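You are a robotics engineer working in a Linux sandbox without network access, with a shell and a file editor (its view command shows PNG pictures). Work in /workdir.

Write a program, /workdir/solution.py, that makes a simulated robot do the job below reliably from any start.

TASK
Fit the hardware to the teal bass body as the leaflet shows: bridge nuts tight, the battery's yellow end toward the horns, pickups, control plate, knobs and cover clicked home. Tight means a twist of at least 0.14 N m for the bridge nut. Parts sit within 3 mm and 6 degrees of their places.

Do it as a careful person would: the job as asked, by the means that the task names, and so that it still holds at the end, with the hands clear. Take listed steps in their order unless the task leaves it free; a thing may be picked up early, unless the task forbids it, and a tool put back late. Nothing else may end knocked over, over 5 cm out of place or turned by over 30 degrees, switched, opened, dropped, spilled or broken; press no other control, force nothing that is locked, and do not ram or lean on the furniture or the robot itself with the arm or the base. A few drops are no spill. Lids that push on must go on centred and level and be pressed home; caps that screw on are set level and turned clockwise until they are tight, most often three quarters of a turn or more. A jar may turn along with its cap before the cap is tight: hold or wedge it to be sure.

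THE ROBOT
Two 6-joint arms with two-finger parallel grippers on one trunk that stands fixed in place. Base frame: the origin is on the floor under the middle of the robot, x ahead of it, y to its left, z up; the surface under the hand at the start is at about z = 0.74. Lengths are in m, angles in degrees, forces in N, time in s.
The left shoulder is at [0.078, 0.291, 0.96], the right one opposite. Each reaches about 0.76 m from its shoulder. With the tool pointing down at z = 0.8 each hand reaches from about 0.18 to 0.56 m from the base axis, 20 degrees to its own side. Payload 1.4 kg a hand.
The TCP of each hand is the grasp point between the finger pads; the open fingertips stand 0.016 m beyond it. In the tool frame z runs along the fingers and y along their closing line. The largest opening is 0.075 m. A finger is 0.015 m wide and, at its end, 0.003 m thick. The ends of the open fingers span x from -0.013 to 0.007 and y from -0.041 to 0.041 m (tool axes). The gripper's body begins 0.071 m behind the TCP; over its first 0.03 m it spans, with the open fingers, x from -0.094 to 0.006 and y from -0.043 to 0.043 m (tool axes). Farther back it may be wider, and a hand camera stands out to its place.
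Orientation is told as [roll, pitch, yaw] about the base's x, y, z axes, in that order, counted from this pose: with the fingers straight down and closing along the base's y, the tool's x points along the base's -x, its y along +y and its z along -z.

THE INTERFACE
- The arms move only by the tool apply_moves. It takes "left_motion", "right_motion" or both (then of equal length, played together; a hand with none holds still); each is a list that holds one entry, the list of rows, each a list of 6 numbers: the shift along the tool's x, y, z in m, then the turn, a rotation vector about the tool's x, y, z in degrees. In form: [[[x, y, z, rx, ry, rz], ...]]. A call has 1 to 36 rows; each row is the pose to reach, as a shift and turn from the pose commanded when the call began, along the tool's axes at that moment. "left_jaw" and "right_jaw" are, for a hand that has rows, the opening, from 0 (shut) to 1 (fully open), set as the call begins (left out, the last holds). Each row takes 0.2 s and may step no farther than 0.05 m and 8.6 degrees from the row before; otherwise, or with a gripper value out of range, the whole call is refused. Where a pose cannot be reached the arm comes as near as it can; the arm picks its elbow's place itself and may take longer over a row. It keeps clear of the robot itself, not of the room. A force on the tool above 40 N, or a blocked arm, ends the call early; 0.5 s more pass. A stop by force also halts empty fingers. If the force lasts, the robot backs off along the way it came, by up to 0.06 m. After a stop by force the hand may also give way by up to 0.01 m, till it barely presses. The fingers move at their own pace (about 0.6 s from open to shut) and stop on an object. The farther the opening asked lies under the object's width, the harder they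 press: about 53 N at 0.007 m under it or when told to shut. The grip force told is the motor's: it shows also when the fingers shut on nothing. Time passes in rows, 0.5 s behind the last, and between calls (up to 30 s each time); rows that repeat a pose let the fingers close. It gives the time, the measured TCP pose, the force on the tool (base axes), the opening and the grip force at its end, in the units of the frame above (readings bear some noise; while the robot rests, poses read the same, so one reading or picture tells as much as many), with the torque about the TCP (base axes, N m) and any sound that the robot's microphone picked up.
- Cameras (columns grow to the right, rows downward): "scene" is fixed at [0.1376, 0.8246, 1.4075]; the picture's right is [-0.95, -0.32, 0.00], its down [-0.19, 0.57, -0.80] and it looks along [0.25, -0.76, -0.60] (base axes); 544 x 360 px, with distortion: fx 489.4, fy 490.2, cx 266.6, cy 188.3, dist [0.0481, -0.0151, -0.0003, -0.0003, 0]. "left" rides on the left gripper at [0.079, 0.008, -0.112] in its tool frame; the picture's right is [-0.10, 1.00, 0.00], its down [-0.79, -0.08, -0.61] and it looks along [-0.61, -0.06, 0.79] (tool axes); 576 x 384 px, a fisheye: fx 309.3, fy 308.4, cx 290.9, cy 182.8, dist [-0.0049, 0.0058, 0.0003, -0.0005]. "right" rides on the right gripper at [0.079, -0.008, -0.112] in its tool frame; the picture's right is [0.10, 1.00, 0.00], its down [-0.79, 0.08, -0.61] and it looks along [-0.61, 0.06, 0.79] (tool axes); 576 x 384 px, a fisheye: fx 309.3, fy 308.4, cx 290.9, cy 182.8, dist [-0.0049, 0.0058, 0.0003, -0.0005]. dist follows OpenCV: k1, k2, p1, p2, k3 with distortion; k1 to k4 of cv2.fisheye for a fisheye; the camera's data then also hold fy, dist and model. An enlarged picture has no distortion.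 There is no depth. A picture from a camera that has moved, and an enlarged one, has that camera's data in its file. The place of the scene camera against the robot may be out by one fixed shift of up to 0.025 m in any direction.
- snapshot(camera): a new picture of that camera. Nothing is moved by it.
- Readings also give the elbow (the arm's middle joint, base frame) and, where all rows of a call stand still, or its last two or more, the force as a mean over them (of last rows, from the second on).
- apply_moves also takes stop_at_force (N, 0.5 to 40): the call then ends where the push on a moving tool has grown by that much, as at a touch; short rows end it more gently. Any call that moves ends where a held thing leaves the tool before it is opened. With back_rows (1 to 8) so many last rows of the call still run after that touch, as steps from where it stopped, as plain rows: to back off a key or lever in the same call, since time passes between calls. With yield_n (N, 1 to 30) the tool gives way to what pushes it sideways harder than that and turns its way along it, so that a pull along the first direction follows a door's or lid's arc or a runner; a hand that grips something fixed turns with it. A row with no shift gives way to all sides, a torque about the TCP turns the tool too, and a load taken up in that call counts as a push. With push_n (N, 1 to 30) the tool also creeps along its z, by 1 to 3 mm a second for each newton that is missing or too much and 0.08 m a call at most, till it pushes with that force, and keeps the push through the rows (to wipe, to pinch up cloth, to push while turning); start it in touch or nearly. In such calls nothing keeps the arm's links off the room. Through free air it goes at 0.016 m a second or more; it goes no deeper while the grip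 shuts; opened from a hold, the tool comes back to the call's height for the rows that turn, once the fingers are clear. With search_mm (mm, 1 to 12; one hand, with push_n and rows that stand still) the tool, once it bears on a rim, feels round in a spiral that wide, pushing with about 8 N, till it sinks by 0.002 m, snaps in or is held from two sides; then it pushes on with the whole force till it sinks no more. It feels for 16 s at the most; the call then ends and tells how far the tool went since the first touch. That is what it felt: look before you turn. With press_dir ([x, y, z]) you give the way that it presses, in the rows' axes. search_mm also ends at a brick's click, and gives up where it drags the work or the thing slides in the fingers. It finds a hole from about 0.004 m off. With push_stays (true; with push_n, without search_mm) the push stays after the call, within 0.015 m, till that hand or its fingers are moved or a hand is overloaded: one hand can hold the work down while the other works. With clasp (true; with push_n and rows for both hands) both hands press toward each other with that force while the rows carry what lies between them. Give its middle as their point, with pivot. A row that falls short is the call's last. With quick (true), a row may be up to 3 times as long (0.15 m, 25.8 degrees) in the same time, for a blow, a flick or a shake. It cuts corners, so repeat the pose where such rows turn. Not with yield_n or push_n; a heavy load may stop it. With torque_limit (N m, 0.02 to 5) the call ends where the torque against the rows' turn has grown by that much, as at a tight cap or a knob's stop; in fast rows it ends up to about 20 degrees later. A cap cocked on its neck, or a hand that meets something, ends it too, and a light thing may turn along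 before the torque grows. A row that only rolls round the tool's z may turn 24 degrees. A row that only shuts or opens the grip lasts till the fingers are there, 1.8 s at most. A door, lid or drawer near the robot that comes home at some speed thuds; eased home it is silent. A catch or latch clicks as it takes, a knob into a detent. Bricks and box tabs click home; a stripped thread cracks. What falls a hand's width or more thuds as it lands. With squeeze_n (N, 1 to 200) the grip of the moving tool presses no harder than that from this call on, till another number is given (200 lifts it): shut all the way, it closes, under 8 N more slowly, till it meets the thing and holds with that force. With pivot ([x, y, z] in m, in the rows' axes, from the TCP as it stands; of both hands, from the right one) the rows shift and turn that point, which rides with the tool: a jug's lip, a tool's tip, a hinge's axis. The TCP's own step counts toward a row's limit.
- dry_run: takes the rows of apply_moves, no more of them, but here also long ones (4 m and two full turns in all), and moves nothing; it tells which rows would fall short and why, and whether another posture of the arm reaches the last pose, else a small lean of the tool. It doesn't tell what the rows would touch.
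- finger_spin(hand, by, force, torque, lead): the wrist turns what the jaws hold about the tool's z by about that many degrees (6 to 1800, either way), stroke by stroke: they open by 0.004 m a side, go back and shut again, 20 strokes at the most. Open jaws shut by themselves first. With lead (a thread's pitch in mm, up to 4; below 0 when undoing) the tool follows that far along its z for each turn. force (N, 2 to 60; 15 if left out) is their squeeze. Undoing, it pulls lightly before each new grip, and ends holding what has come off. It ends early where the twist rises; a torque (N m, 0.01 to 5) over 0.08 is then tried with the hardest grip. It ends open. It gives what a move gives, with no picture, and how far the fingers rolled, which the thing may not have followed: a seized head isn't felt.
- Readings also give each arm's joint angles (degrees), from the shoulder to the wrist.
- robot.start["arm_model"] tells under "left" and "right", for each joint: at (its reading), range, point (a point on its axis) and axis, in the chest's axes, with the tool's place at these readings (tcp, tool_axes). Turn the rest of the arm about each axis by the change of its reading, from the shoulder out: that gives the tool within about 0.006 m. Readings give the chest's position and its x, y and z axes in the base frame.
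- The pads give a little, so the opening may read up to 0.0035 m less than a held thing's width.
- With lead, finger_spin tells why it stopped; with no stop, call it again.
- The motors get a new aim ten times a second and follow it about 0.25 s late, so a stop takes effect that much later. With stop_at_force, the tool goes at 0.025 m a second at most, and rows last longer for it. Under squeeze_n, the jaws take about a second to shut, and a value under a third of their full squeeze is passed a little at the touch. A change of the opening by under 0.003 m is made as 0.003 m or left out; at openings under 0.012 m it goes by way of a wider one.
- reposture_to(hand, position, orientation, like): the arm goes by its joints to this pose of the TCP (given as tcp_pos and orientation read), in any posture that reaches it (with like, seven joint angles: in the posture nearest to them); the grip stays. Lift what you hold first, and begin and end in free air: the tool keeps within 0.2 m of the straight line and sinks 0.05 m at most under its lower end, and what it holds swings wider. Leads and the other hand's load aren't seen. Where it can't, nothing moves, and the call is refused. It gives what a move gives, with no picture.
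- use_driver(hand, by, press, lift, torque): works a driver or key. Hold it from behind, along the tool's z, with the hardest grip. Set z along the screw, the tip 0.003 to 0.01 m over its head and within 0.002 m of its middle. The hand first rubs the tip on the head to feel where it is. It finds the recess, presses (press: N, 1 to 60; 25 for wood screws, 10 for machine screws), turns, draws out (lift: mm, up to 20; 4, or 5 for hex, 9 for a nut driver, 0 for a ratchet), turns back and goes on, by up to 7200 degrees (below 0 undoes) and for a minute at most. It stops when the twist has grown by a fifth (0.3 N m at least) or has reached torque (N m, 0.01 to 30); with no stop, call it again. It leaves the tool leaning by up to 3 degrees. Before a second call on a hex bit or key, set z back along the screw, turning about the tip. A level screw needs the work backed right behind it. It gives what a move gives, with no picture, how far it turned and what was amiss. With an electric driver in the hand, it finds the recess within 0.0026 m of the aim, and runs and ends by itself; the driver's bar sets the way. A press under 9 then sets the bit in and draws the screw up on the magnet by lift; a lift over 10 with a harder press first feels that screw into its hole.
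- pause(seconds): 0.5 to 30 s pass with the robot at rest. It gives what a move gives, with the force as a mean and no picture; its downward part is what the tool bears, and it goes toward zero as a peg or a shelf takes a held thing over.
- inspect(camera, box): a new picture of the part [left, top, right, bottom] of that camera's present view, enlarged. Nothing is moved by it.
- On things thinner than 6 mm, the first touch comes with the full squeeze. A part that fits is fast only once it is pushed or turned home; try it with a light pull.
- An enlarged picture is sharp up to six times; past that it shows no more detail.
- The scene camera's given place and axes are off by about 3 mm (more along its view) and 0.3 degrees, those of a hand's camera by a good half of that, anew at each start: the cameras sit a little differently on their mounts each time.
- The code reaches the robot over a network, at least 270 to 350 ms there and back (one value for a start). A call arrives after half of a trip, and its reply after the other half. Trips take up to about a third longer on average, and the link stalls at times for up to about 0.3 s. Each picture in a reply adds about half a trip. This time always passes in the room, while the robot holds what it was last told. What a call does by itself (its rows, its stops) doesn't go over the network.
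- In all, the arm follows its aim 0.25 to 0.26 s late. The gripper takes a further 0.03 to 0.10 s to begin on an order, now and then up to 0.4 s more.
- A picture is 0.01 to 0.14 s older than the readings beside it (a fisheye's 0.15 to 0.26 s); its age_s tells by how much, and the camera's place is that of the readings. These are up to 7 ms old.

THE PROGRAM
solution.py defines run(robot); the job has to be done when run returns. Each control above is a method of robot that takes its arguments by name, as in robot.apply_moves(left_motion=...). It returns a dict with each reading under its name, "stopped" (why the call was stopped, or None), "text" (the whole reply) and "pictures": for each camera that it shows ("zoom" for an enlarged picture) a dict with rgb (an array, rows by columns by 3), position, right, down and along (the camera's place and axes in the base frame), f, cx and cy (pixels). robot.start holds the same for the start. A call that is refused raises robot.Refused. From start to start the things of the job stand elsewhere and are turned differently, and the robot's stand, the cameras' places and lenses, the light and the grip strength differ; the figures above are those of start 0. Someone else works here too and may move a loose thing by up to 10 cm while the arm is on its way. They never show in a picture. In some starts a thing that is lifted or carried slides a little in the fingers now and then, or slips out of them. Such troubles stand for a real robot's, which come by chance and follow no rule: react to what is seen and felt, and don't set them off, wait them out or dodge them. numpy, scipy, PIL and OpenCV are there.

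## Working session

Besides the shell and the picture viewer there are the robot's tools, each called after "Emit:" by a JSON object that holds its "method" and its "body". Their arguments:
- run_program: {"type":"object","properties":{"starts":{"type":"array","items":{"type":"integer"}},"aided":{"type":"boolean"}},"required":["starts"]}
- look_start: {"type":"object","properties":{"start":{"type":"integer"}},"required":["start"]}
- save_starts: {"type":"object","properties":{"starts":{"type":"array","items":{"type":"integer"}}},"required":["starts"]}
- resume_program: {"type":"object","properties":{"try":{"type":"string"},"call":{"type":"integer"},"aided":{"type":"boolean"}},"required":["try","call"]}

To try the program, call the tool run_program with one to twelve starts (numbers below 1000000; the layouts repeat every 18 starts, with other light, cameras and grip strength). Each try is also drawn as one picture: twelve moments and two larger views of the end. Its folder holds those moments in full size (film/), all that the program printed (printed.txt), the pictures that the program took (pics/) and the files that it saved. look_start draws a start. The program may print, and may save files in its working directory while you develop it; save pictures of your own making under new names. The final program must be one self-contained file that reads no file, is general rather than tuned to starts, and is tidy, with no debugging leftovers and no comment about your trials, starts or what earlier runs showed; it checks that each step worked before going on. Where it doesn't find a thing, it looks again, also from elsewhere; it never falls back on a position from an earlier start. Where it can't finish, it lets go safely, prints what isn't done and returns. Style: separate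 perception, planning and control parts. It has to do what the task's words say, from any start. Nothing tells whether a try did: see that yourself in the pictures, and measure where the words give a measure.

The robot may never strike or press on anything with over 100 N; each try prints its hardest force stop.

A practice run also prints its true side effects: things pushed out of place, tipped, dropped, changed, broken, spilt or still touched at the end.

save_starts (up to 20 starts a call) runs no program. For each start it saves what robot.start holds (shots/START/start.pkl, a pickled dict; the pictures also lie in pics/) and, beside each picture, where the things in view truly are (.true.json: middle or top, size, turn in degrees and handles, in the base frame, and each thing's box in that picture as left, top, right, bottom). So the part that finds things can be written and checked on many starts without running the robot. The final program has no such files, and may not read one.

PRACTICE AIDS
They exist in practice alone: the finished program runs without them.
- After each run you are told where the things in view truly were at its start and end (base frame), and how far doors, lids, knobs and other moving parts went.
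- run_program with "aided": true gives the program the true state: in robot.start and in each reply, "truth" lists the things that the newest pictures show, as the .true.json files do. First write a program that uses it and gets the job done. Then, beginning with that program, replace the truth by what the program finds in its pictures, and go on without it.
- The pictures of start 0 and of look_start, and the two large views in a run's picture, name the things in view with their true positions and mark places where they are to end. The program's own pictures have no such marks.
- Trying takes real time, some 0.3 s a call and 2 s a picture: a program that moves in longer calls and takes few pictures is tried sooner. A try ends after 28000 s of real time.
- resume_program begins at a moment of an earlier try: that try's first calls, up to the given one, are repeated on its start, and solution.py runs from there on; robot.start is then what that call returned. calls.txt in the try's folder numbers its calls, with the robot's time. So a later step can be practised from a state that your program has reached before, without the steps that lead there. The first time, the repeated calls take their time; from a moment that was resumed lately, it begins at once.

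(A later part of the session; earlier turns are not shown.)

```bash
cd /workdir && cat src/60_terrain.py src/70_control.py
```

```text
# ======================================================================================
# Planning: room for the arm
# ======================================================================================

class Terrain:
    """The height of what stands in each cell of the workplace, and tool poses that fared ill."""

    GRID = Grid(0.002)

    def __init__(self, heights, shunned=()):
        self.heights, self.shunned, self.cache = heights, shunned, {}

    @classmethod
    def flat(cls, height):
        return cls(np.full(cls.GRID.shape, height, np.float32))

    @classmethod
    def around(cls, mat, body):
        """The table, the mat, the leaflet, the robot's platform and the bare body."""
        ground = cls.flat(TABLE_TOP).plus([(MAT, mat), (LEAFLET, mat), (SURROUNDINGS, mat),
                                           (PLATFORM, np.eye(4))])
        off_table = apply(inverse(mat), cls.GRID.points(0))[..., 0] < TABLE_EDGE
        ground.heights[off_table & (ground.heights < MAT_TOP)] = 0.6
        along = unit(np.gradient(BODY_OUTLINE, axis=0))
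        outline = BODY_OUTLINE + BODY_FILLET * along[:, ::-1] * [1, -1]
        for points, depth in [(outline, 0)] + [(c, 0.01) for c in CAVITIES + [NECK_POCKET]]:
            cls.GRID.fill(ground.heights, apply(body, layers(points, 0) * MM), body[2, 3] - depth)
        return ground.plus([(BODY, body)])

    def plus(self, placed):
        """This terrain with some shapes standing in it."""
        heights, grid = self.heights.copy(), self.GRID
        for shape, pose in placed:
            for solid in shape.solids:
                corners, pad = apply(pose, solid.corners), solid.radius + grid.cell
                (x0, y0), (x1, y1) = (grid.index(p) for p in (corners.min(0) - pad,
                                                              corners.max(0) + pad))
                places = grid.place(np.stack(np.mgrid[x0:x1 + 1, y0:y1 + 1], -1))
                planes = solid.planes @ inverse(pose)
                rise = np.where(np.abs(planes[:, 2]) < 1e-6, 1e-6, planes[:, 2])
                spare = 0.4 * grid.cell * np.linalg.norm(planes[:, :2], axis=1)
                levels = (spare - planes[:, 3] - places @ planes[:, :2].T) / rise
                top = np.where(rise > 0, levels, np.inf).min(-1)
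                inside = top >= np.where(rise < 0, levels, -np.inf).max(-1)
                patch = heights[x0:x1 + 1, y0:y1 + 1]
                patch[inside] = np.maximum(patch, top)[inside]
        return Terrain(heights, self.shunned)

    def height(self, points, radius=0.0):
        """The greatest height within that radius of each point."""
        cells = round(radius / self.GRID.cell)
        if cells not in self.cache:
            pool = 1 if cells < 5 else 2 if cells < 12 else 4
            heights = cv2.dilate(self.heights, np.ones((pool, pool), np.uint8), anchor=(0, 0))
            disc = cv2.getStructuringElement(cv2.MORPH_ELLIPSE, (2 * (cells // pool) + 1,) * 2)
            self.cache[cells] = Grid(pool * self.GRID.cell), cv2.dilate(heights[::pool, ::pool], disc)
        grid, heights = self.cache[cells]
        return heights[grid.index(points)]

    def clears(self, points, radius, rise=None):
        """Whether all points of each set keep that far from the terrain, sideways and upward."""
        return (points[..., 2] - self.height(points, radius)
                > (radius if rise is None else rise)).all(-1)

    def hides(self, eyes, points, margin=0.0):
        """Whether the terrain stands in the way from an eye to a point."""
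        share = np.linspace(0.17, 0.95, 22)[:, None] ** 2
        way = points[..., None, :] + (eyes - points)[..., None, :] * share
        return (way[..., 2] < self.height(way) + margin - 0.002).any(-1)

    def level_room(self, height):
        """For each cell, how far the ground around it stays level at that height."""
        even = (np.abs(self.heights - height) < 0.001).astype(np.uint8)
        return cv2.distanceTransform(even, cv2.DIST_L2, 5) * self.GRID.cell


def dotted(corners, spacing):
    """Points along a line through these corners (mm)."""
    return MM * np.vstack([np.linspace(a, b, 2 + int(np.linalg.norm(np.subtract(b, a)) / spacing))
                           for a, b in zip(corners, corners[1:])])


FINGER_END = np.vstack([dotted([(7, top, -10), (7, tip, 16), (-7, tip, 16), (-25, top, -10)], 4)
                        for tip, top in ((0, 0), (2.4, 6.8))]
                       + [dotted([(0, 3, 12), (-9, 6.8, -10)], 5)])
FINGER_ROOT = np.vstack([dotted([(7, y2, -60), (7, y1, -27), (7, y0, -12), (-27, y0, -12),
                                 (-41, y1, -27), (-70, y2, -41), (-95, y2, -44)], 9)
                         for y0, y1, y2 in ((0, 1, 3), (7, 13.5, 24))])
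HAND_BLOCK = np.vstack([dotted([(7, 45, z), (7, -45, z), (-95, -45, z), (-95, 45, z), (7, 45, z)],
                               14) for z in (-60, -82)])
CAMERA_STALK = dotted([(85, 0, -121), (0, 0, -125)], 20)
HAND_MOTOR = dotted([(-44, 0, -105), (-44, 0, -180)], 25)
FINGER_GUARD = dotted([(2, 2, -10), (3, 22, -49), (3, 22, -70), (-91, 22, -70), (-91, 22, -49),
                       (-22, 2, -10)], 12)


def finger_points(tools, points, opening):
    half = np.asarray(opening, float).reshape(-1, 1, 1) / 2 * tools[:, None, :3, 1]
    return np.concatenate([apply(tools, points) + half,
                           apply(tools, points * [1, -1, 1]) - half], 1)


def hand_fits(terrain, tools, opening, margin=0.0):
    """Whether the hand is clear at each of these poses; the fingertips may come very near."""
    opening = np.broadcast_to(opening, len(tools))
    fits = np.ones(len(tools), bool)
    for points, on_finger, radius, rise in (
            (CAMERA_STALK, False, 0.02, 0.02), (HAND_MOTOR, False, 0.038, 0.035),
            (FINGER_END, True, 0.002, 0.0012), (FINGER_ROOT, True, 0.006, 0.004),
            (HAND_BLOCK, False, 0.008, 0.006)):
        placed = (finger_points(tools[fits], points, opening[fits]) if on_finger
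                  else apply(tools[fits], points))
        fits[fits] = terrain.clears(placed, radius + margin, rise + margin)
    return fits


def allowed(arm, q, opening, margin=0.0):
    """Whether the robot, which goes by its readings, lets the hand so near to its platform."""
    def distance(points):
        box = PLATFORM.solids[0].corners
        return np.linalg.norm(points - np.clip(points, box.min(0), box.max(0)), axis=2).min(1)

    tools = arm.ideal.forward(arm.reading(q))
    fingers = finger_points(tools, FINGER_GUARD, np.maximum(opening, 0.032))
    camera = apply(tools, np.array([(0.091, arm.side * 0.008, -0.121)]))
    return (distance(fingers) > 0.019 + margin) & (distance(camera) > 0.029 + margin)


def arm_fits(terrain, arm, q, opening, margin=0.0, load=None):
    """Whether the arm can stand at each of these true angles, clear of everything."""
    fits = arm.slack(q) > 2
    elbow, wrist, palm, tools = arm.links(q[fits])
    share = np.linspace(0, 1, 6)[:, None]
    fore = wrist[:, None, :3, 3] * (1 - share) + elbow[:, None, :3, 3] * share
    motor = apply(palm, np.array([(-0.065, 0, 0), (-0.03, 0, 0), (0, 0, -0.035)]))
    free = terrain.clears(np.concatenate([fore, motor], 1), 0.038 + margin)
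    upper = elbow[:, None, :3, 3] * share + arm.base * (1 - share)
    outliers = apply(tools, np.array([CAMERA_STALK[0], (0, 0, 0), (-0.09, 0, -0.06)]))
    free &= np.linalg.norm(upper[:, :, None] - outliers[:, None], axis=-1).min((1, 2)) > 0.08
    if load is not None:
        free &= terrain.clears(apply(tools, load), 0.004 + margin, margin)
    opening = np.broadcast_to(opening, len(q))
    free[free] = hand_fits(terrain, tools[free], opening[fits][free], margin)
    fits[fits] = free
    fits[fits] = allowed(arm, q[fits], opening[fits], min(margin / 3, 0.004))
    return fits


def can_press(arm, tools, points, force=27):
    """Whether the robot would let its arm aim far enough beyond each pose to press that hard."""
    q = arm.pressing(tools, points, force)
    return (arm.slack(q) > 2) & allowed(arm, q, 0.04, 0.002)


def between(first, last, step=2.0):
    return np.linspace(first, last, 2 + int(np.abs(last - first).max() / step))


def plan_route(terrain, arm, start, goal, opening, load=None, margin=0.012):
    """Angles by which the arm passes from start to goal; near either end it may come closer."""
    ends = arm.forward(np.array([start, goal]))

    def free(first, last):
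        q = between(first, last, 1.5)
        away = np.min([np.abs(q - end).max(1) for end in (start, goal)], 0)
        return (arm_fits(terrain, arm, q[away > 8], opening, margin, load).all()
                and arm_fits(terrain, arm, q[(away > 2) & (away <= 8)], opening, 0, load).all())

    if free(start, goal):
        return [start, goal]
    rng = np.random.default_rng(0)
    stops = []
    for end, q in zip(ends, (start, goal)):
        inward = unit((arm.base - end[:3, 3]) * [1, 1, 0])
        moves = np.array([up * Z + back * inward for up in (0.03, 0.06, 0.1, 0.15)
                          for back in (0, 0.05, -0.05)])
        moves = np.vstack([moves, -np.outer((0.04, 0.08), end[:3, 2])])
        raised = arm.solve(shift(moves) @ end)
        stops.append([q] + [r for r in raised[arm_fits(terrain, arm, raised, opening, margin, load)]
                            if free(q, r)])
    ways = [[start, a, b, goal] for a in stops[0] for b in stops[1]]
    for spread in (0, 15, 30):
        if spread:
            ways = [[start, a, (a + b) / 2 + rng.normal([0, -10, 0, 0, 0, 0], spread), b, goal]
                    for a, b in ([ends[rng.integers(len(ends))] for ends in stops]
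                                 for _ in range(120))]
        for way in sorted(ways, key=lambda way: np.linalg.norm(np.diff(way, axis=0), axis=1).sum()):
            if all(free(a, b) for a, b in zip(way[1:-2], way[2:-1])):
                return way
    return None


def travel(first, last):
    return np.abs((last - first) * [1, 1, 1, 0.7, 0.7, 0.4]).max(-1) / 100


def sight_options(terrain, arm, lens, targets, distances, margin, rng, count=2500):
    """Random postures that aim the hand's camera at the targets, and what each shows of them.

    The lens is a view of the open hand's camera, placed in the tool's frame.
    """
    aims = targets[rng.integers(len(targets), size=(3, count))].mean(0)
    lean = turn(Z, rng.uniform(0, 360, count)) @ turn(X, 50 * np.sqrt(rng.random(count)))
    aside = turn(Y, rng.normal(0, 8, count)) @ turn(X, rng.uniform(-20, -6, count))
    cameras = (shift(aims) @ lean @ shift(0, 0, rng.uniform(*distances, count)) @ DOWN
               @ turn(Z, rng.uniform(0, 360, count)) @ aside)
    q = arm.solve(cameras @ inverse(lens.pose))
    keep = (arm.slack(q) > 6) & arm_fits(terrain, arm, q, OPEN, margin)
    q, cameras = q[keep][:400], cameras[keep][:400]
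    pixels = lens.project(apply(lens.pose @ inverse(cameras), targets))
    shown = ((pixels > 12) & (pixels < lens.size - 12)).all(-1)
    column, row = np.clip(pixels, 0, lens.size - 1).astype(int).transpose(2, 0, 1)
    eyes = cameras[:, None, :3, 3]
    shown &= lens.clear()[row, column] & ~terrain.hides(eyes, targets[None])
    return q, shown, eyes - targets


# ======================================================================================
# Control: one arm with its hand and camera
# ======================================================================================

class Link:
    """The robot, its latest readings and the snaps that it has heard."""

    def __init__(self, robot):
        self.robot, self.readings, self.snaps = robot, robot.start, 0

    def call(self, control, **arguments):
        try:
            reply = getattr(self.robot, control)(**arguments)
        except self.robot.Refused as refusal:
            raise Trouble(f"{control} was refused: {refusal}") from None
        if "left_tcp_pos" in reply:
            self.readings = reply
        self.snaps += any(line.startswith("heard") and ("snap" in line or "click" in line)
                          for line in reply["text"].splitlines())
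        return reply


class Arm:
    """Moves are given as true poses or angles. The soft joints trail their command by a lead."""

    PLAY = np.array([0.18, 0.42, 0.12, 0.2, 0.28, 0.18])

    def __init__(self, link, hand):
        self.link, self.hand = link, hand
        self.kinematics = Kinematics(link.robot.start, hand)
        self.mount, self.white = np.eye(4), np.ones(3)
        self.lead = np.zeros(6)
        self.load = self.lens = None
        self.first = link.robot.start["pictures"][hand]
        self.set_mount(np.eye(4))

    def reading(self, name):
        return np.array(self.link.readings[f"{self.hand}_{name}"], float)

    @property
    def read(self):
        pose = shift(self.reading("tcp_pos"))
        pose[:3, :3] = Rotation.from_euler("xyz", self.reading("orientation"), True).as_matrix()
        return pose @ DOWN

    @property
    def joints(self):
        q, told = self.kinematics.ideal.solve(self.read), np.delete(self.reading("joint angles"), 2)
        return q if np.abs(q - told).max() < 1 else told

    @property
    def angles(self):
        q = self.joints
        return q + self.kinematics.error(q)

    @property
    def tool(self):
        return self.kinematics.forward(self.angles)

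    @property
    def opening(self):
        return float(self.reading("width"))

    def set_mount(self, mount):
        """Take over how the camera truly sits, against the place that is told for it."""
        start, self.link.readings = self.link.readings, self.link.robot.start
        self.mount = mount
        self.lens = self.view(self.first)
        self.lens.pose = self.lens.local
        self.link.readings = start

    def view(self, picture):
        view = View(picture)
        view.hand, view.read, view.white = self.hand, self.read, self.white
        view.local = self.mount @ inverse(view.read) @ view.pose
        view.pose = self.tool @ view.local
        view.blockers = [(shape, inverse(view.local) @ pose)
                         for shape, pose in hand_solids(self.opening)]
        return view

    def snapshot(self):
        return self.view(self.link.call("snapshot", camera=self.hand)["pictures"][self.hand])

    def enlarge(self, points, border=0.0):
        """An enlarged picture of these points and so much around them."""
        tool = self.tool
        local = apply(inverse(tool), points)
        pixels = self.lens.project(local)
        low, high, size = pixels.min(0), pixels.max(0), self.lens.size
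        half = 0.55 * (high - low).max() + border * self.lens.scale(local.mean(0))
        half = int(np.clip(half, size[0] / 12, size[1] / 2 - 2))
        x, y = np.clip((low + high) / 2, half, size - half - 1).astype(int).tolist()
        reply = self.link.call("inspect", camera=self.hand,
                               box=[x - half, y - half, x + half, y + half])
        return self.view(reply["pictures"]["zoom"])

    def send(self, rows, rehearse=False, **options):
        motion = {f"{self.hand}_motion": [np.round(rows, 6).tolist()]}
        if rehearse and "fall short" in self.link.call("dry_run", **motion)["text"]:
            raise Trouble(f"the {self.hand} arm would fall short")
        return self.link.call("apply_moves", **motion, **options)

    def set_jaw(self, opening, rows=2, squeeze=200):
        jaw = {f"{self.hand}_jaw": float(np.clip(opening / OPEN, 0, 1))}
        self.send(np.zeros((rows, 6)), squeeze_n=squeeze, **jaw)

    def commands(self, way):
        """Joint commands for a sequence of true angles, each leading by the joints' friction."""
        reads = np.vstack([self.joints, self.kinematics.reading(np.asarray(way))])
        if not np.isfinite(reads).all():
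            raise Trouble("a pose is out of reach")
        leads = [np.clip(self.lead, -self.PLAY, self.PLAY)]
        for step in np.diff(reads, axis=0):
            edge = np.sign(step) * self.PLAY
            leads.append(edge + (leads[-1] - edge) * np.exp(-np.abs(step) / 0.2))
        return np.vstack([reads[0] + self.lead, (reads + leads)[1:]])

    def follow(self, way, stride=0.04, sweep=7.5, settle=2, bearing=False, **options):
        """Pass through a close sequence of true angles, in rows of at most that size.

        Unless the tool is bearing on something, what it falls short is put down to the arm's sag,
        and a stop is trouble.
        """
        commands, forward = self.commands(way), self.kinematics.ideal.forward
        poses = forward(commands)
        cost = [max(d / stride, a / sweep, 1e-9) for d, a in map(gap, poses, poses[1:])]
        run = np.r_[0, np.cumsum(cost)]
        marks = np.linspace(0, run[-1], 1 + int(np.ceil(run[-1])))[1:]
        origin, poses = poses[0], list(forward(np.stack(
            [np.interp(marks, run, column) for column in commands.T], -1)))
        while True:
            count = next((k for k, pose in enumerate(poses)
                          if k >= 36 - settle or gap(origin, pose)[1] > 150), len(poses))
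            rows = [twist(inverse(origin) @ pose) for pose in poses[:count]]
            origin, poses = poses[count - 1], poses[count:]
            reply = self.send(rows + rows[-1:] * (0 if poses else settle), **options)
            if reply["stopped"] or not poses:
                break
        self.lead = (commands[-1] - self.joints) * (not reply["stopped"])
        if not bearing or "out of reach" in reply["text"]:
            self.lead = np.clip(self.lead, -self.PLAY, self.PLAY)
        if reply["stopped"] and not bearing:
            raise Trouble(f"the {self.hand} arm was stopped: {reply['stopped']}")
        return reply

    def glide(self, *targets, stride=0.015, **options):
        """Move the tool straight from one of these poses to the next."""
        poses = []
        for start, target in zip((self.tool,) + targets, targets):
            move = twist(inverse(start) @ target)
            count = 2 + int(max(np.linalg.norm(move[:3]) / 0.01, np.linalg.norm(move[3:]) / 3))
            poses += [start @ untwist(share * move) for share in np.linspace(0, 1, count)[1:]]
        return self.follow(self.kinematics.solve(np.array(poses)), stride, **options)

    def settle_at(self, target, within=0.0007, tries=5):
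        """Correct the pose until the readings tell that the tool is there."""
        for count in range(tries):
            tool = self.tool
            miss = (target - tool)[:3, 3] * [1, 1, 0.5]
            if np.linalg.norm(miss) < within and gap(tool, target)[1] < 0.8:
                break
            share = 1.0 if count == 0 else 0.8
            self.glide(tool @ untwist(share * twist(inverse(tool) @ target)))

    def bear_down(self, tool, point, force):
        """Keep this pose and press straight down at a point, by leading each soft joint."""
        return self.follow(self.kinematics.pressing(tool[None], point[None], force), 0.008, 2.5, 3,
                           bearing=True, rehearse=force > 5)

    def relax(self):
        """Stop pressing, and stay where the tool is."""
        self.glide(self.tool, stride=0.012, bearing=True)

    def rise(self, height):
        self.glide(hovering(self.tool, height))

    def is_clear(self, terrain, margin):
        return arm_fits(terrain, self.kinematics, self.angles[None], self.opening, margin,
                        self.load)[0]

    def back_off(self, terrain, margin=0.015):
        """Draw the hand up until it is so far from the terrain."""
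        for _ in range(4):
            if self.is_clear(terrain, margin):
                break
            tools = [hovering(self.tool, 0.025), self.tool @ shift(0, 0, -0.025)]
            tool = max(tools, key=lambda tool: min(
                self.kinematics.slack(self.kinematics.solve(tool)), 2.5))
            with suppress(Trouble):
                self.glide(tool)

    def go(self, terrain, goal, opening=None, margin=0.012):
        """Travel to these true angles, clear of the terrain."""
        if not np.isfinite(goal).all():
            raise Trouble("a pose is out of reach")
        self.back_off(terrain, 0.006)
        if opening is not None and abs(opening - self.opening) > 0.003:
            self.set_jaw(opening)
        for room in (margin, margin / 3):
            way = plan_route(terrain, self.kinematics, self.angles, goal, self.opening, self.load,
                             room)
            if way:
                self.follow(np.vstack([between(a, b) for a, b in zip(way, way[1:])]))
                return
        raise Trouble(f"no clear way for the {self.hand} arm")
```

```bash
cd /workdir && cat src/64_grasps.py
```

```text
# ======================================================================================
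# Planning: grasps, and the way of a part to its seat
# ======================================================================================

PAD = MM * np.array([(x, 0, z) for z in np.arange(14, -11, -1.3)
                     for x in np.arange(6.5, -6.9 - 0.715 * (15 - z), -1.3)])
HOVER, WIDE, NARROW, RELEASE = 0.035, 0.011, 0.006, 0.005


@dataclass
class Grasps:
    """Poses of the tool in a part's frame, the widths that they hold and how poorly."""
    tool: np.ndarray
    width: np.ndarray
    cost: np.ndarray


@cache
def grasps_of(kind):
    rows = []
    for line, width, points in kind.grips:
        asides = (0, -4, 4) if kind.size < 0.04 else (0,)
        for side, point, bite, aside in product((1, -1), points, (0.5, 3.5, 7, 12), asides):
            start = np.roll(line, 1)
            tools = (frame(np.cross(side * line, start), side * line, start, np.array(point) * MM)
                     @ turn(Y, np.arange(0, 360, 7.5)) @ shift(aside * MM, 0, bite * MM - TIP))
            touch = kind.shape.depth(finger_points(tools, PAD, (width - 1.4) * MM)) > 0
            touch = touch.reshape(len(tools), 2, -1)
            count = touch.sum(2)
            middle = touch @ PAD / np.maximum(count, 1)[..., None]
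            spread = np.sqrt((touch * ((PAD - middle[:, :, None]) ** 2).sum(-1)).sum(2)
                             / np.maximum(count, 1)).min(1)
            weight = apply(inverse(tools), kind.middle[None])[:, 0]
            lever = np.linalg.norm((weight - middle.mean(1))[:, ::2], axis=1)
            hand = np.concatenate([apply(tools, HAND_BLOCK)] + [
                finger_points(tools, np.vstack([FINGER_END, FINGER_ROOT]), (width + more) * MM)
                for more in (1, 9)], 1)
            clear = kind.shape.depth(hand).max(1) < -0.3 * MM
            depth = TIP - np.where(touch, PAD[:, 2], TIP).min(2).max(1)
            cost = ((2.5 * MM + 0.08 * lever) / np.maximum(spread, 1e-5)
                    + 4 * MM / np.maximum(depth, 1e-5))
            for k in np.flatnonzero(clear & (count.min(1) >= 8) & (cost < 3.5)):
                rows.append((tools[k], width * MM, cost[k]))
    return Grasps(*(np.array(column) for column in zip(*rows)))


def upward(tools):
    """The steepest direction along which the fingers can come and go without sweeping sideways."""
    line = tools[..., :3, 1]
    return unit(Z - line * line[..., 2:])


def hovering(tools, height=HOVER):
    return shift(upward(tools) * height) @ tools


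def stance_costs(terrain, arm, tools, opening):
    """How awkward it is to come down to each pose; infinite if it can't be done.

    Without an arm, only the hand is judged.
    """
    shape, opening = tools.shape[:-2], np.broadcast_to(opening, tools.shape[:-2]).ravel()
    tools = tools.reshape(-1, 4, 4)
    costs = (angle(tools[:, :3, 2], -Z) / 55) ** 2 + 3 * np.abs(tools[:, 2, 1])
    fits = (np.abs(tools[:, 2, 1]) < 0.55) & (tools[:, 2, 2] < 0.1)
    for height, margin in ((0, 0), (HOVER, 0.004)):
        poses, keep = hovering(tools[fits], height), np.flatnonzero(fits)
        if arm is None:
            fits[keep] = hand_fits(terrain, poses, opening[keep], margin)
        else:
            q = arm.solve(poses)
            costs[keep] += 2 / np.maximum(arm.slack(q), 1)
            fits[keep] = arm_fits(terrain, arm, q, opening[keep], margin) & (arm.slack(q) > 3)
    costs[fits] += 0.8 * ~hand_fits(terrain, tools[fits], opening[fits], 0.002)
    for pose in terrain.shunned:
        near = np.linalg.norm((tools - pose)[:, :3, 3], axis=1) < 0.03
        costs += 3 * near * np.exp(-2 * ((tools - pose)[:, :3, :3] ** 2).sum((1, 2)))
    return np.where(fits, costs, np.inf).reshape(shape)


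def approach(terrain, arm, tool, opening):
    """The angles at the lowest pose over this one from which the hand can safely come down."""
    q = arm.solve(np.array([hovering(tool, HOVER + more) for more in (0, 0.015, 0.03, 0.045)]))
    return q[np.argmax(arm_fits(terrain, arm, q, opening, 0.008))]


def cheapest(costs, tools):
    """The least cost along the first axis, and the tool's pose that goes with it."""
    best, index = costs.argmin(0), np.arange(costs.shape[1])
    return costs[best, index], tools[best, index]


def best_stances(terrain, arm, kind, pose, spare):
    """For each grasp of a part in this pose or a twin of it, the least cost and the tool's pose."""
    grasps = grasps_of(kind)
    tools = pose @ kind.twins[:, None] @ grasps.tool
    return cheapest(stance_costs(terrain, arm, tools, grasps.width + spare), tools)


class Rest:
    """A part lying on one of its faces on open ground at the origin, and each grasp's costs there.

    It can be set down somewhat tipped about the closing line, as long as it falls onto that face.
    """

    def __init__(self, kind, up):
        grasps, hull = grasps_of(kind), kind.shape.hull - kind.middle
        self.pose = lay_down(kind, swing(up, Z), np.zeros(3))
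        ground = Terrain.flat(0)
        self.take_cost, self.take = best_stances(ground, None, kind, self.pose, WIDE)

        def heights(attitudes):
            return -(attitudes[..., 2, :3] @ hull.T).min(-1)

        tips = np.arange(1, 46.0)
        rising = np.diff(heights(turn(np.array([X, -X, Y, -Y])[:, None], tips) @ self.pose)) > 0
        self.unsteadiness = 0.0 if kind.round else 12 / (1 + np.cumprod(rising, 1).sum(1).min())
        tools = self.pose @ kind.twins[:, None] @ grasps.tool
        poses = self.pose @ kind.twins[(10 * np.abs(tools[..., 2, 1]) + tools[..., 2, 2]).argmin(0)]
        lines, costs, tools = (poses @ grasps.tool)[:, :3, 1], [], []
        for tip in (0, -4, 4, -8, 8, -15, 15):
            far, farther = (heights(turn(lines, share * tip) @ poses) for share in (2, 2.2))
            tipped = spin(turn(lines, tip) @ poses)
            tools.append(shift(0, 0, heights(tipped)) @ tipped @ shift(-kind.middle) @ grasps.tool)
            cost = stance_costs(ground, None, tools[-1], grasps.width + WIDE) + abs(tip) / 10
            costs.append(np.where(farther >= far, cost + self.unsteadiness, np.inf))
        self.put_cost, self.put = cheapest(np.array(costs), np.array(tools))


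@cache
def rests_of(kind):
    return [Rest(kind, up) for up in kind.faces]


def free_spots(terrain, count=10):
    """Level places on the mat and on the body, spread out and with much room about them."""
    spots, points = [], Terrain.GRID.points(0)[::3, ::3]
    for height, number in ((MAT_TOP, count - 4), (BODY_TOP, 4)):
        room = terrain.level_room(height)[::3, ::3]
        away = np.linalg.norm((points - [0.38, 0, 0]) * [1, 0.4, 0], axis=2)
        worth = np.where(room > 0.018, np.minimum(room, 0.06) - 0.15 * away, -np.inf)
        for _ in range(number):
            if np.isfinite(worth.max()):
                best = points[np.unravel_index(worth.argmax(), worth.shape)]
                worth[np.linalg.norm(points - best, axis=2) < 0.06] = -np.inf
                spots.append(best + height * Z)
    return np.array(spots).reshape(-1, 3)


def resting_places(terrain, kind, pose, spots):
    """Frames at these spots in which the part, posed so, lies well supported and clear of all."""
    places = (shift(spots)[:, None] @ turns(24)).reshape(-1, 4, 4)
    skin = apply(pose, np.vstack([kind.shape.hull, kind.shape.skin]))
    floor = places[:, 2, 3, None]
    feet = apply(places, skin[skin[:, 2] < 0.001] * 1.1 + 0.003 * unit(skin[skin[:, 2] < 0.001]))
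    return places[(terrain.height(apply(places, skin), 0.01) < floor + 0.001).all(1)
                  & (terrain.height(feet) > floor - 0.001).all(1)]


@dataclass
class Carry:
    """Take a part with the tool at one pose and bring it to another, where it then lies so.

    The risk is that of the taking. A rough carry only pinches the part, whatever its faces.
    """
    cost: float
    risk: float
    hand: str
    grasp: np.ndarray
    width: float
    opening: float
    pick: np.ndarray
    place: np.ndarray
    rest: np.ndarray = None
    rough: bool = False


def flattened(kind, pose):
    """The rotation that would put a part onto the face that it is nearest to lying on."""
    ups = (pose @ kind.twins)[:, :3, :3] @ np.transpose(kind.faces)
    return swing(max(np.swapaxes(ups, 1, 2).reshape(-1, 3), key=lambda up: up[2]), Z)


def pick_stances(terrain, arm, part):
    """For each grasp of a part as it lies: the least cost, the tool's pose and the opening."""
    grasps = grasps_of(part.kind)
    openings = np.minimum(grasps.width + [[WIDE], [NARROW]], OPEN)
    costs, tools = map(np.array, zip(*(
        best_stances(terrain, arm, part.kind, part.pose, opening - grasps.width)
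        for opening in openings)))
    costs = costs + grasps.cost + [[0], [1]]
    return *cheapest(costs, tools), cheapest(costs, openings)[1]


def seat_stances(terrain, arm, kind, seat):
    """For each grasp, the cost of putting the part into its seat, and the tool's pose when home."""
    raised = shift(0, 0, kind.let_go * MM)
    costs, tools = best_stances(terrain, arm, kind, raised @ seat, RELEASE)
    tools, fits = inverse(raised) @ tools, np.isfinite(costs)
    costs[fits] += 0.4 * ~hand_fits(terrain, tools[fits], grasps_of(kind).width[fits] + RELEASE)
    if kind.clicks:
        points = np.tile(apply(seat, kind.middle), (fits.sum(), 1))
        costs[fits] += 0.4 * ~can_press(arm, tools[fits], points)
    slant = angle(apply(tools, CAMERA_STALK[:1])[:, 0] - seat[:3, 3], Z)
    return 1.5 * costs + (np.maximum(slant - 42, 0) / 10) ** 2, tools


def plan_carry(terrain, arms, part, seat, extra=3.0, choice=24):
    """The first carry on the part's best way to its seat; each further one costs so much extra.

    Where no grasp serves both ends, the part is set down in between, to be taken anew.
    """
    kind, grasps, hands = part.kind, grasps_of(part.kind), list(arms)
    seat_cost, seat_tool = map(np.array, zip(*(seat_stances(terrain, arms[hand], kind, seat)
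                                               for hand in hands)))
    pick_cost, pick_tool, opening = map(np.array, zip(*(
        pick_stances(terrain, arms[hand], part) for hand in hands)))

    def carry(cost, h, g, place, rest=None):
        return Carry(cost, pick_cost[h, g], hands[h], grasps.tool[g], grasps.width[g],
                     opening[h, g], pick_tool[h, g], place, rest)

    def shortlist(costs):
        order = np.argsort(costs, axis=1)[:, :choice]
        return [(h, row[np.isfinite(costs[h, row])]) for h, row in enumerate(order)]

    if not np.isfinite(pick_cost.min() + seat_cost.min()):
        return None
    h, g = np.unravel_index((pick_cost + seat_cost).argmin(), pick_cost.shape)
    best = carry((pick_cost + seat_cost)[h, g], h, g, seat_tool[h, g])
    if best.cost <= pick_cost.min() + seat_cost.min() + extra + 1:
        return best

    rests, onward = rests_of(kind), seat_cost
    for _ in range(3):
        for rest in rests:
            remaining = (rest.take_cost + grasps.cost + onward).min() + extra
            onward = np.minimum(onward, rest.put_cost + remaining + 1)
    spots = free_spots(terrain)
    for rest in rests:
        places = resting_places(terrain, kind, rest.pose, spots)
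        second = np.full(len(places), np.inf)
        for h, gs in shortlist(rest.take_cost + grasps.cost + onward):
            costs = stance_costs(terrain, arms[hands[h]], places[:, None] @ rest.take[gs],
                                 grasps.width[gs] + WIDE) + grasps.cost[gs] + onward[h, gs]
            second = np.minimum(second, costs.min(1, initial=np.inf) + extra)
        places, second = places[np.isfinite(second)], second[np.isfinite(second)]
        for h, gs in shortlist(pick_cost + rest.put_cost):
            tools = places[:, None] @ rest.put[gs]
            bare = (angle(rest.put[gs, :3, 2], -Z) / 55) ** 2
            costs = (stance_costs(terrain, arms[hands[h]], tools, grasps.width[gs] + WIDE)
                     + pick_cost[h, gs] + rest.put_cost[gs] - bare + second[:, None])
            if costs.size and costs.min() < best.cost:
                n, k = np.unravel_index(costs.argmin(), costs.shape)
                best = carry(costs[n, k], h, gs[k], tools[n, k], places[n] @ rest.pose)
    return best if np.isfinite(best.cost) else None


def pinch_contacts(part, tools):
    """For pads that close on a part from each pose: the middle, the width and how poor the hold."""
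    points = np.vstack([part.kind.shape.point, part.kind.shape.skin])
    local = (inverse(tools) @ part.pose).astype(np.float32)
    x, y, z = np.moveaxis(apply(local, points[::1 + len(points) // 500].astype(np.float32)), -1, 0)
    inside = np.minimum(np.minimum(0.015 - z, 0.007 - x), 0.81 * (x + 0.0176 - 0.715 * z))
    sides = [[np.where(inside > rim, side * y, -1).max(1) for side in (1, -1)]
             for rim in (0, -0.0025, 0.0025)]
    width, loose, tight = np.sum(sides, 1)
    touches = [(inside > 0) & (side * y > far[:, None] - 0.0012)
               for side, far in zip((1, -1), sides[0])]
    one, other = (np.stack([(touch * x).sum(1), (touch * z).sum(1)], -1)
                  / np.maximum(touch.sum(1), 1)[:, None] for touch in touches)
    skew = np.linalg.norm(one - other, axis=1) / np.maximum(width, MM)
    weight = apply(local, part.kind.middle[None])[:, 0, ::2]
    cost = ((loose - tight) / 0.003 + (skew / 0.35) ** 2
            + np.linalg.norm((one + other) / 2 - weight, axis=1) / 0.008)
    return (sides[0][0] - sides[0][1]) / 2, width + MM, np.where(width > 0.008, cost, np.inf)


def pinches(terrain, hand, arm, part, rng):
    """Rough carries as far as the taking goes, found by trying at random; the best come first.

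    A try is a yaw, roll and pitch, a shift aside and inward, and the room at each finger (mm).
    """
    low, high = np.array([(-999, -35, -60, -8, -8, 3, 3), (999, 35, 60, 14, 12, 10, 10)])
    tries = rng.uniform(low, high, (40000, 7))
    tries[:, 1] *= rng.random(len(tries))
    around = terrain.plus([(part.kind.shape, part.pose)])
    for scatter in (1.0, 0.6, 0.0):
        yaw, roll, pitch, aside, bite = tries.T[:5]
        tools = (shift(part.centre) @ turn(Z, yaw) @ turn(X, roll) @ turn(Y, pitch) @ DOWN
                 @ shift(aside * MM, 0, bite * MM - TIP))
        keep = arm.slack(arm.solve(tools)) > 3
        tries, tools, room = tries[keep], tools[keep], tries[keep, 5:] * MM
        if not keep.any():
            return []
        middle, width, risks = map(np.concatenate, zip(*(
            pinch_contacts(part, batch) for batch in np.array_split(tools, 10))))
        tools, openings = tools @ shift(0, middle, 0), width + room.sum(1)
        picks = tools @ shift(0, (room[:, 0] - room[:, 1]) / 2, 0)
        risks = np.where((risks < 5) & (openings < OPEN), risks + 1 + 0.002 * (1 / room).sum(1),
                         np.inf)
        keep = np.isfinite(risks)
        risks[keep] += stance_costs(around, arm, picks[keep], openings[keep])
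        best = [k for k in np.argsort(risks)[:40] if np.isfinite(risks[k])]
        if not best:
            return []
        tries = np.repeat(tries[best], 4000 // len(best), 0)
        tries = np.clip(tries + scatter * rng.normal(0, (8, 4, 5, 2, 1.5, 1.5, 1.5), tries.shape),
                        low, high)
    return [Carry(risks[k], risks[k], hand, inverse(part.pose) @ tools[k], width[k], openings[k],
                  picks[k], None, rough=True) for k in best[:10]]


def plan_pinch(terrain, arms, part, rng):
    """A rough carry that sets a part which lies awkwardly down in the open, as it lay."""
    kind = part.kind
    options = [carry for hand, arm in arms.items() for carry in pinches(terrain, hand, arm, part, rng)]
    lying = lay_down(kind, flattened(kind, part.pose) @ spin(part.pose), np.zeros(3))
    places = resting_places(terrain, kind, lying, free_spots(terrain))
    foot = shift(*-part.centre[:2], -part.hull[:, 2].min()) @ part.pose
    for carry, drop in product(sorted(options, key=lambda carry: carry.risk), (0.001, 0.005, 0.01)):
        tools = places @ shift(0, 0, drop) @ foot @ carry.grasp
        costs = stance_costs(terrain, arms[carry.hand], tools, min(carry.width + WIDE, OPEN))
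        if np.isfinite(costs).any():
            return replace(carry, place=tools[costs.argmin()], rest=places[costs.argmin()] @ lying)
    return None


def fingertips_at(points):
    """Poses of the tool in which the closed fingers touch down on one of the points, and on which."""
    leans = (turns(24)[:, None] @ turn(Y, np.arange(-60, 46, 7.5)) @ DOWN).reshape(-1, 4, 4)
    tools = shift(points)[:, None] @ leans @ shift(0.007 * np.sign(leans[:, 2, 0].round(2)), 0, -TIP)
    return tools.reshape(-1, 4, 4), np.repeat(points, len(leans), 0)


@dataclass
class Drag:
    """Press on a point of a part with the tool at this pose, and slide both by the move."""
    risk: float
    hand: str
    pick: np.ndarray
    point: np.ndarray
    move: np.ndarray
    opening: float = 0.024


def plan_drag(terrain, arms, part):
    """The best drag of a part over even ground to where it can be taken."""
    kind, best = part.kind, None
    top = np.r_[part.centre[:2], terrain.plus([(kind.shape, part.pose)]).height(part.centre)]
    tools, _ = fingertips_at(top[None])
    stances = {hand: stance_costs(terrain, arm, shift(0, 0, MM) @ tools, Drag.opening)
               for hand, arm in arms.items()}
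    skin, floor = apply(part.pose, kind.shape.skin), part.hull[:, 2].min()
    sunk = np.maximum(terrain.height(skin) - skin[:, 2], 0)
    for direction in turns(16)[:, :3, 0]:
        for length in np.arange(0.005, 0.121, 0.005):
            move = length * direction
            ring = part.centre + move + layers(circle(0.012, sides=8), 0)
            if ((terrain.height(skin + move) - skin[:, 2] > sunk.max() + 0.002).any()
                    or (terrain.height(ring) < floor - 0.003).any()):
                break
            if round(length / 0.005) not in (3, 6, 10, 16, 24):
                continue
            moved = Part(kind, lay_down(kind, flattened(kind, part.pose) @ spin(part.pose),
                                        np.r_[(part.centre + move)[:2], floor]))
            after = min(pick_stances(terrain, arm, moved)[0].min() for arm in arms.values())
            for hand, costs in stances.items():
                keep = np.flatnonzero(np.isfinite(costs) & np.isfinite(after))
                ways = shift(np.outer((0.33, 0.67, 1), move) + MM * Z)[:, None] @ tools[keep]
                risks = np.maximum(stance_costs(terrain, arms[hand], ways, 0.0).max(0), costs[keep])
                risks += after + 3 + length / 0.1
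                if len(keep) and risks.min() < (best.risk if best else np.inf):
                    best = Drag(risks.min(), hand, tools[keep[risks.argmin()]], top, move)
    return best
```

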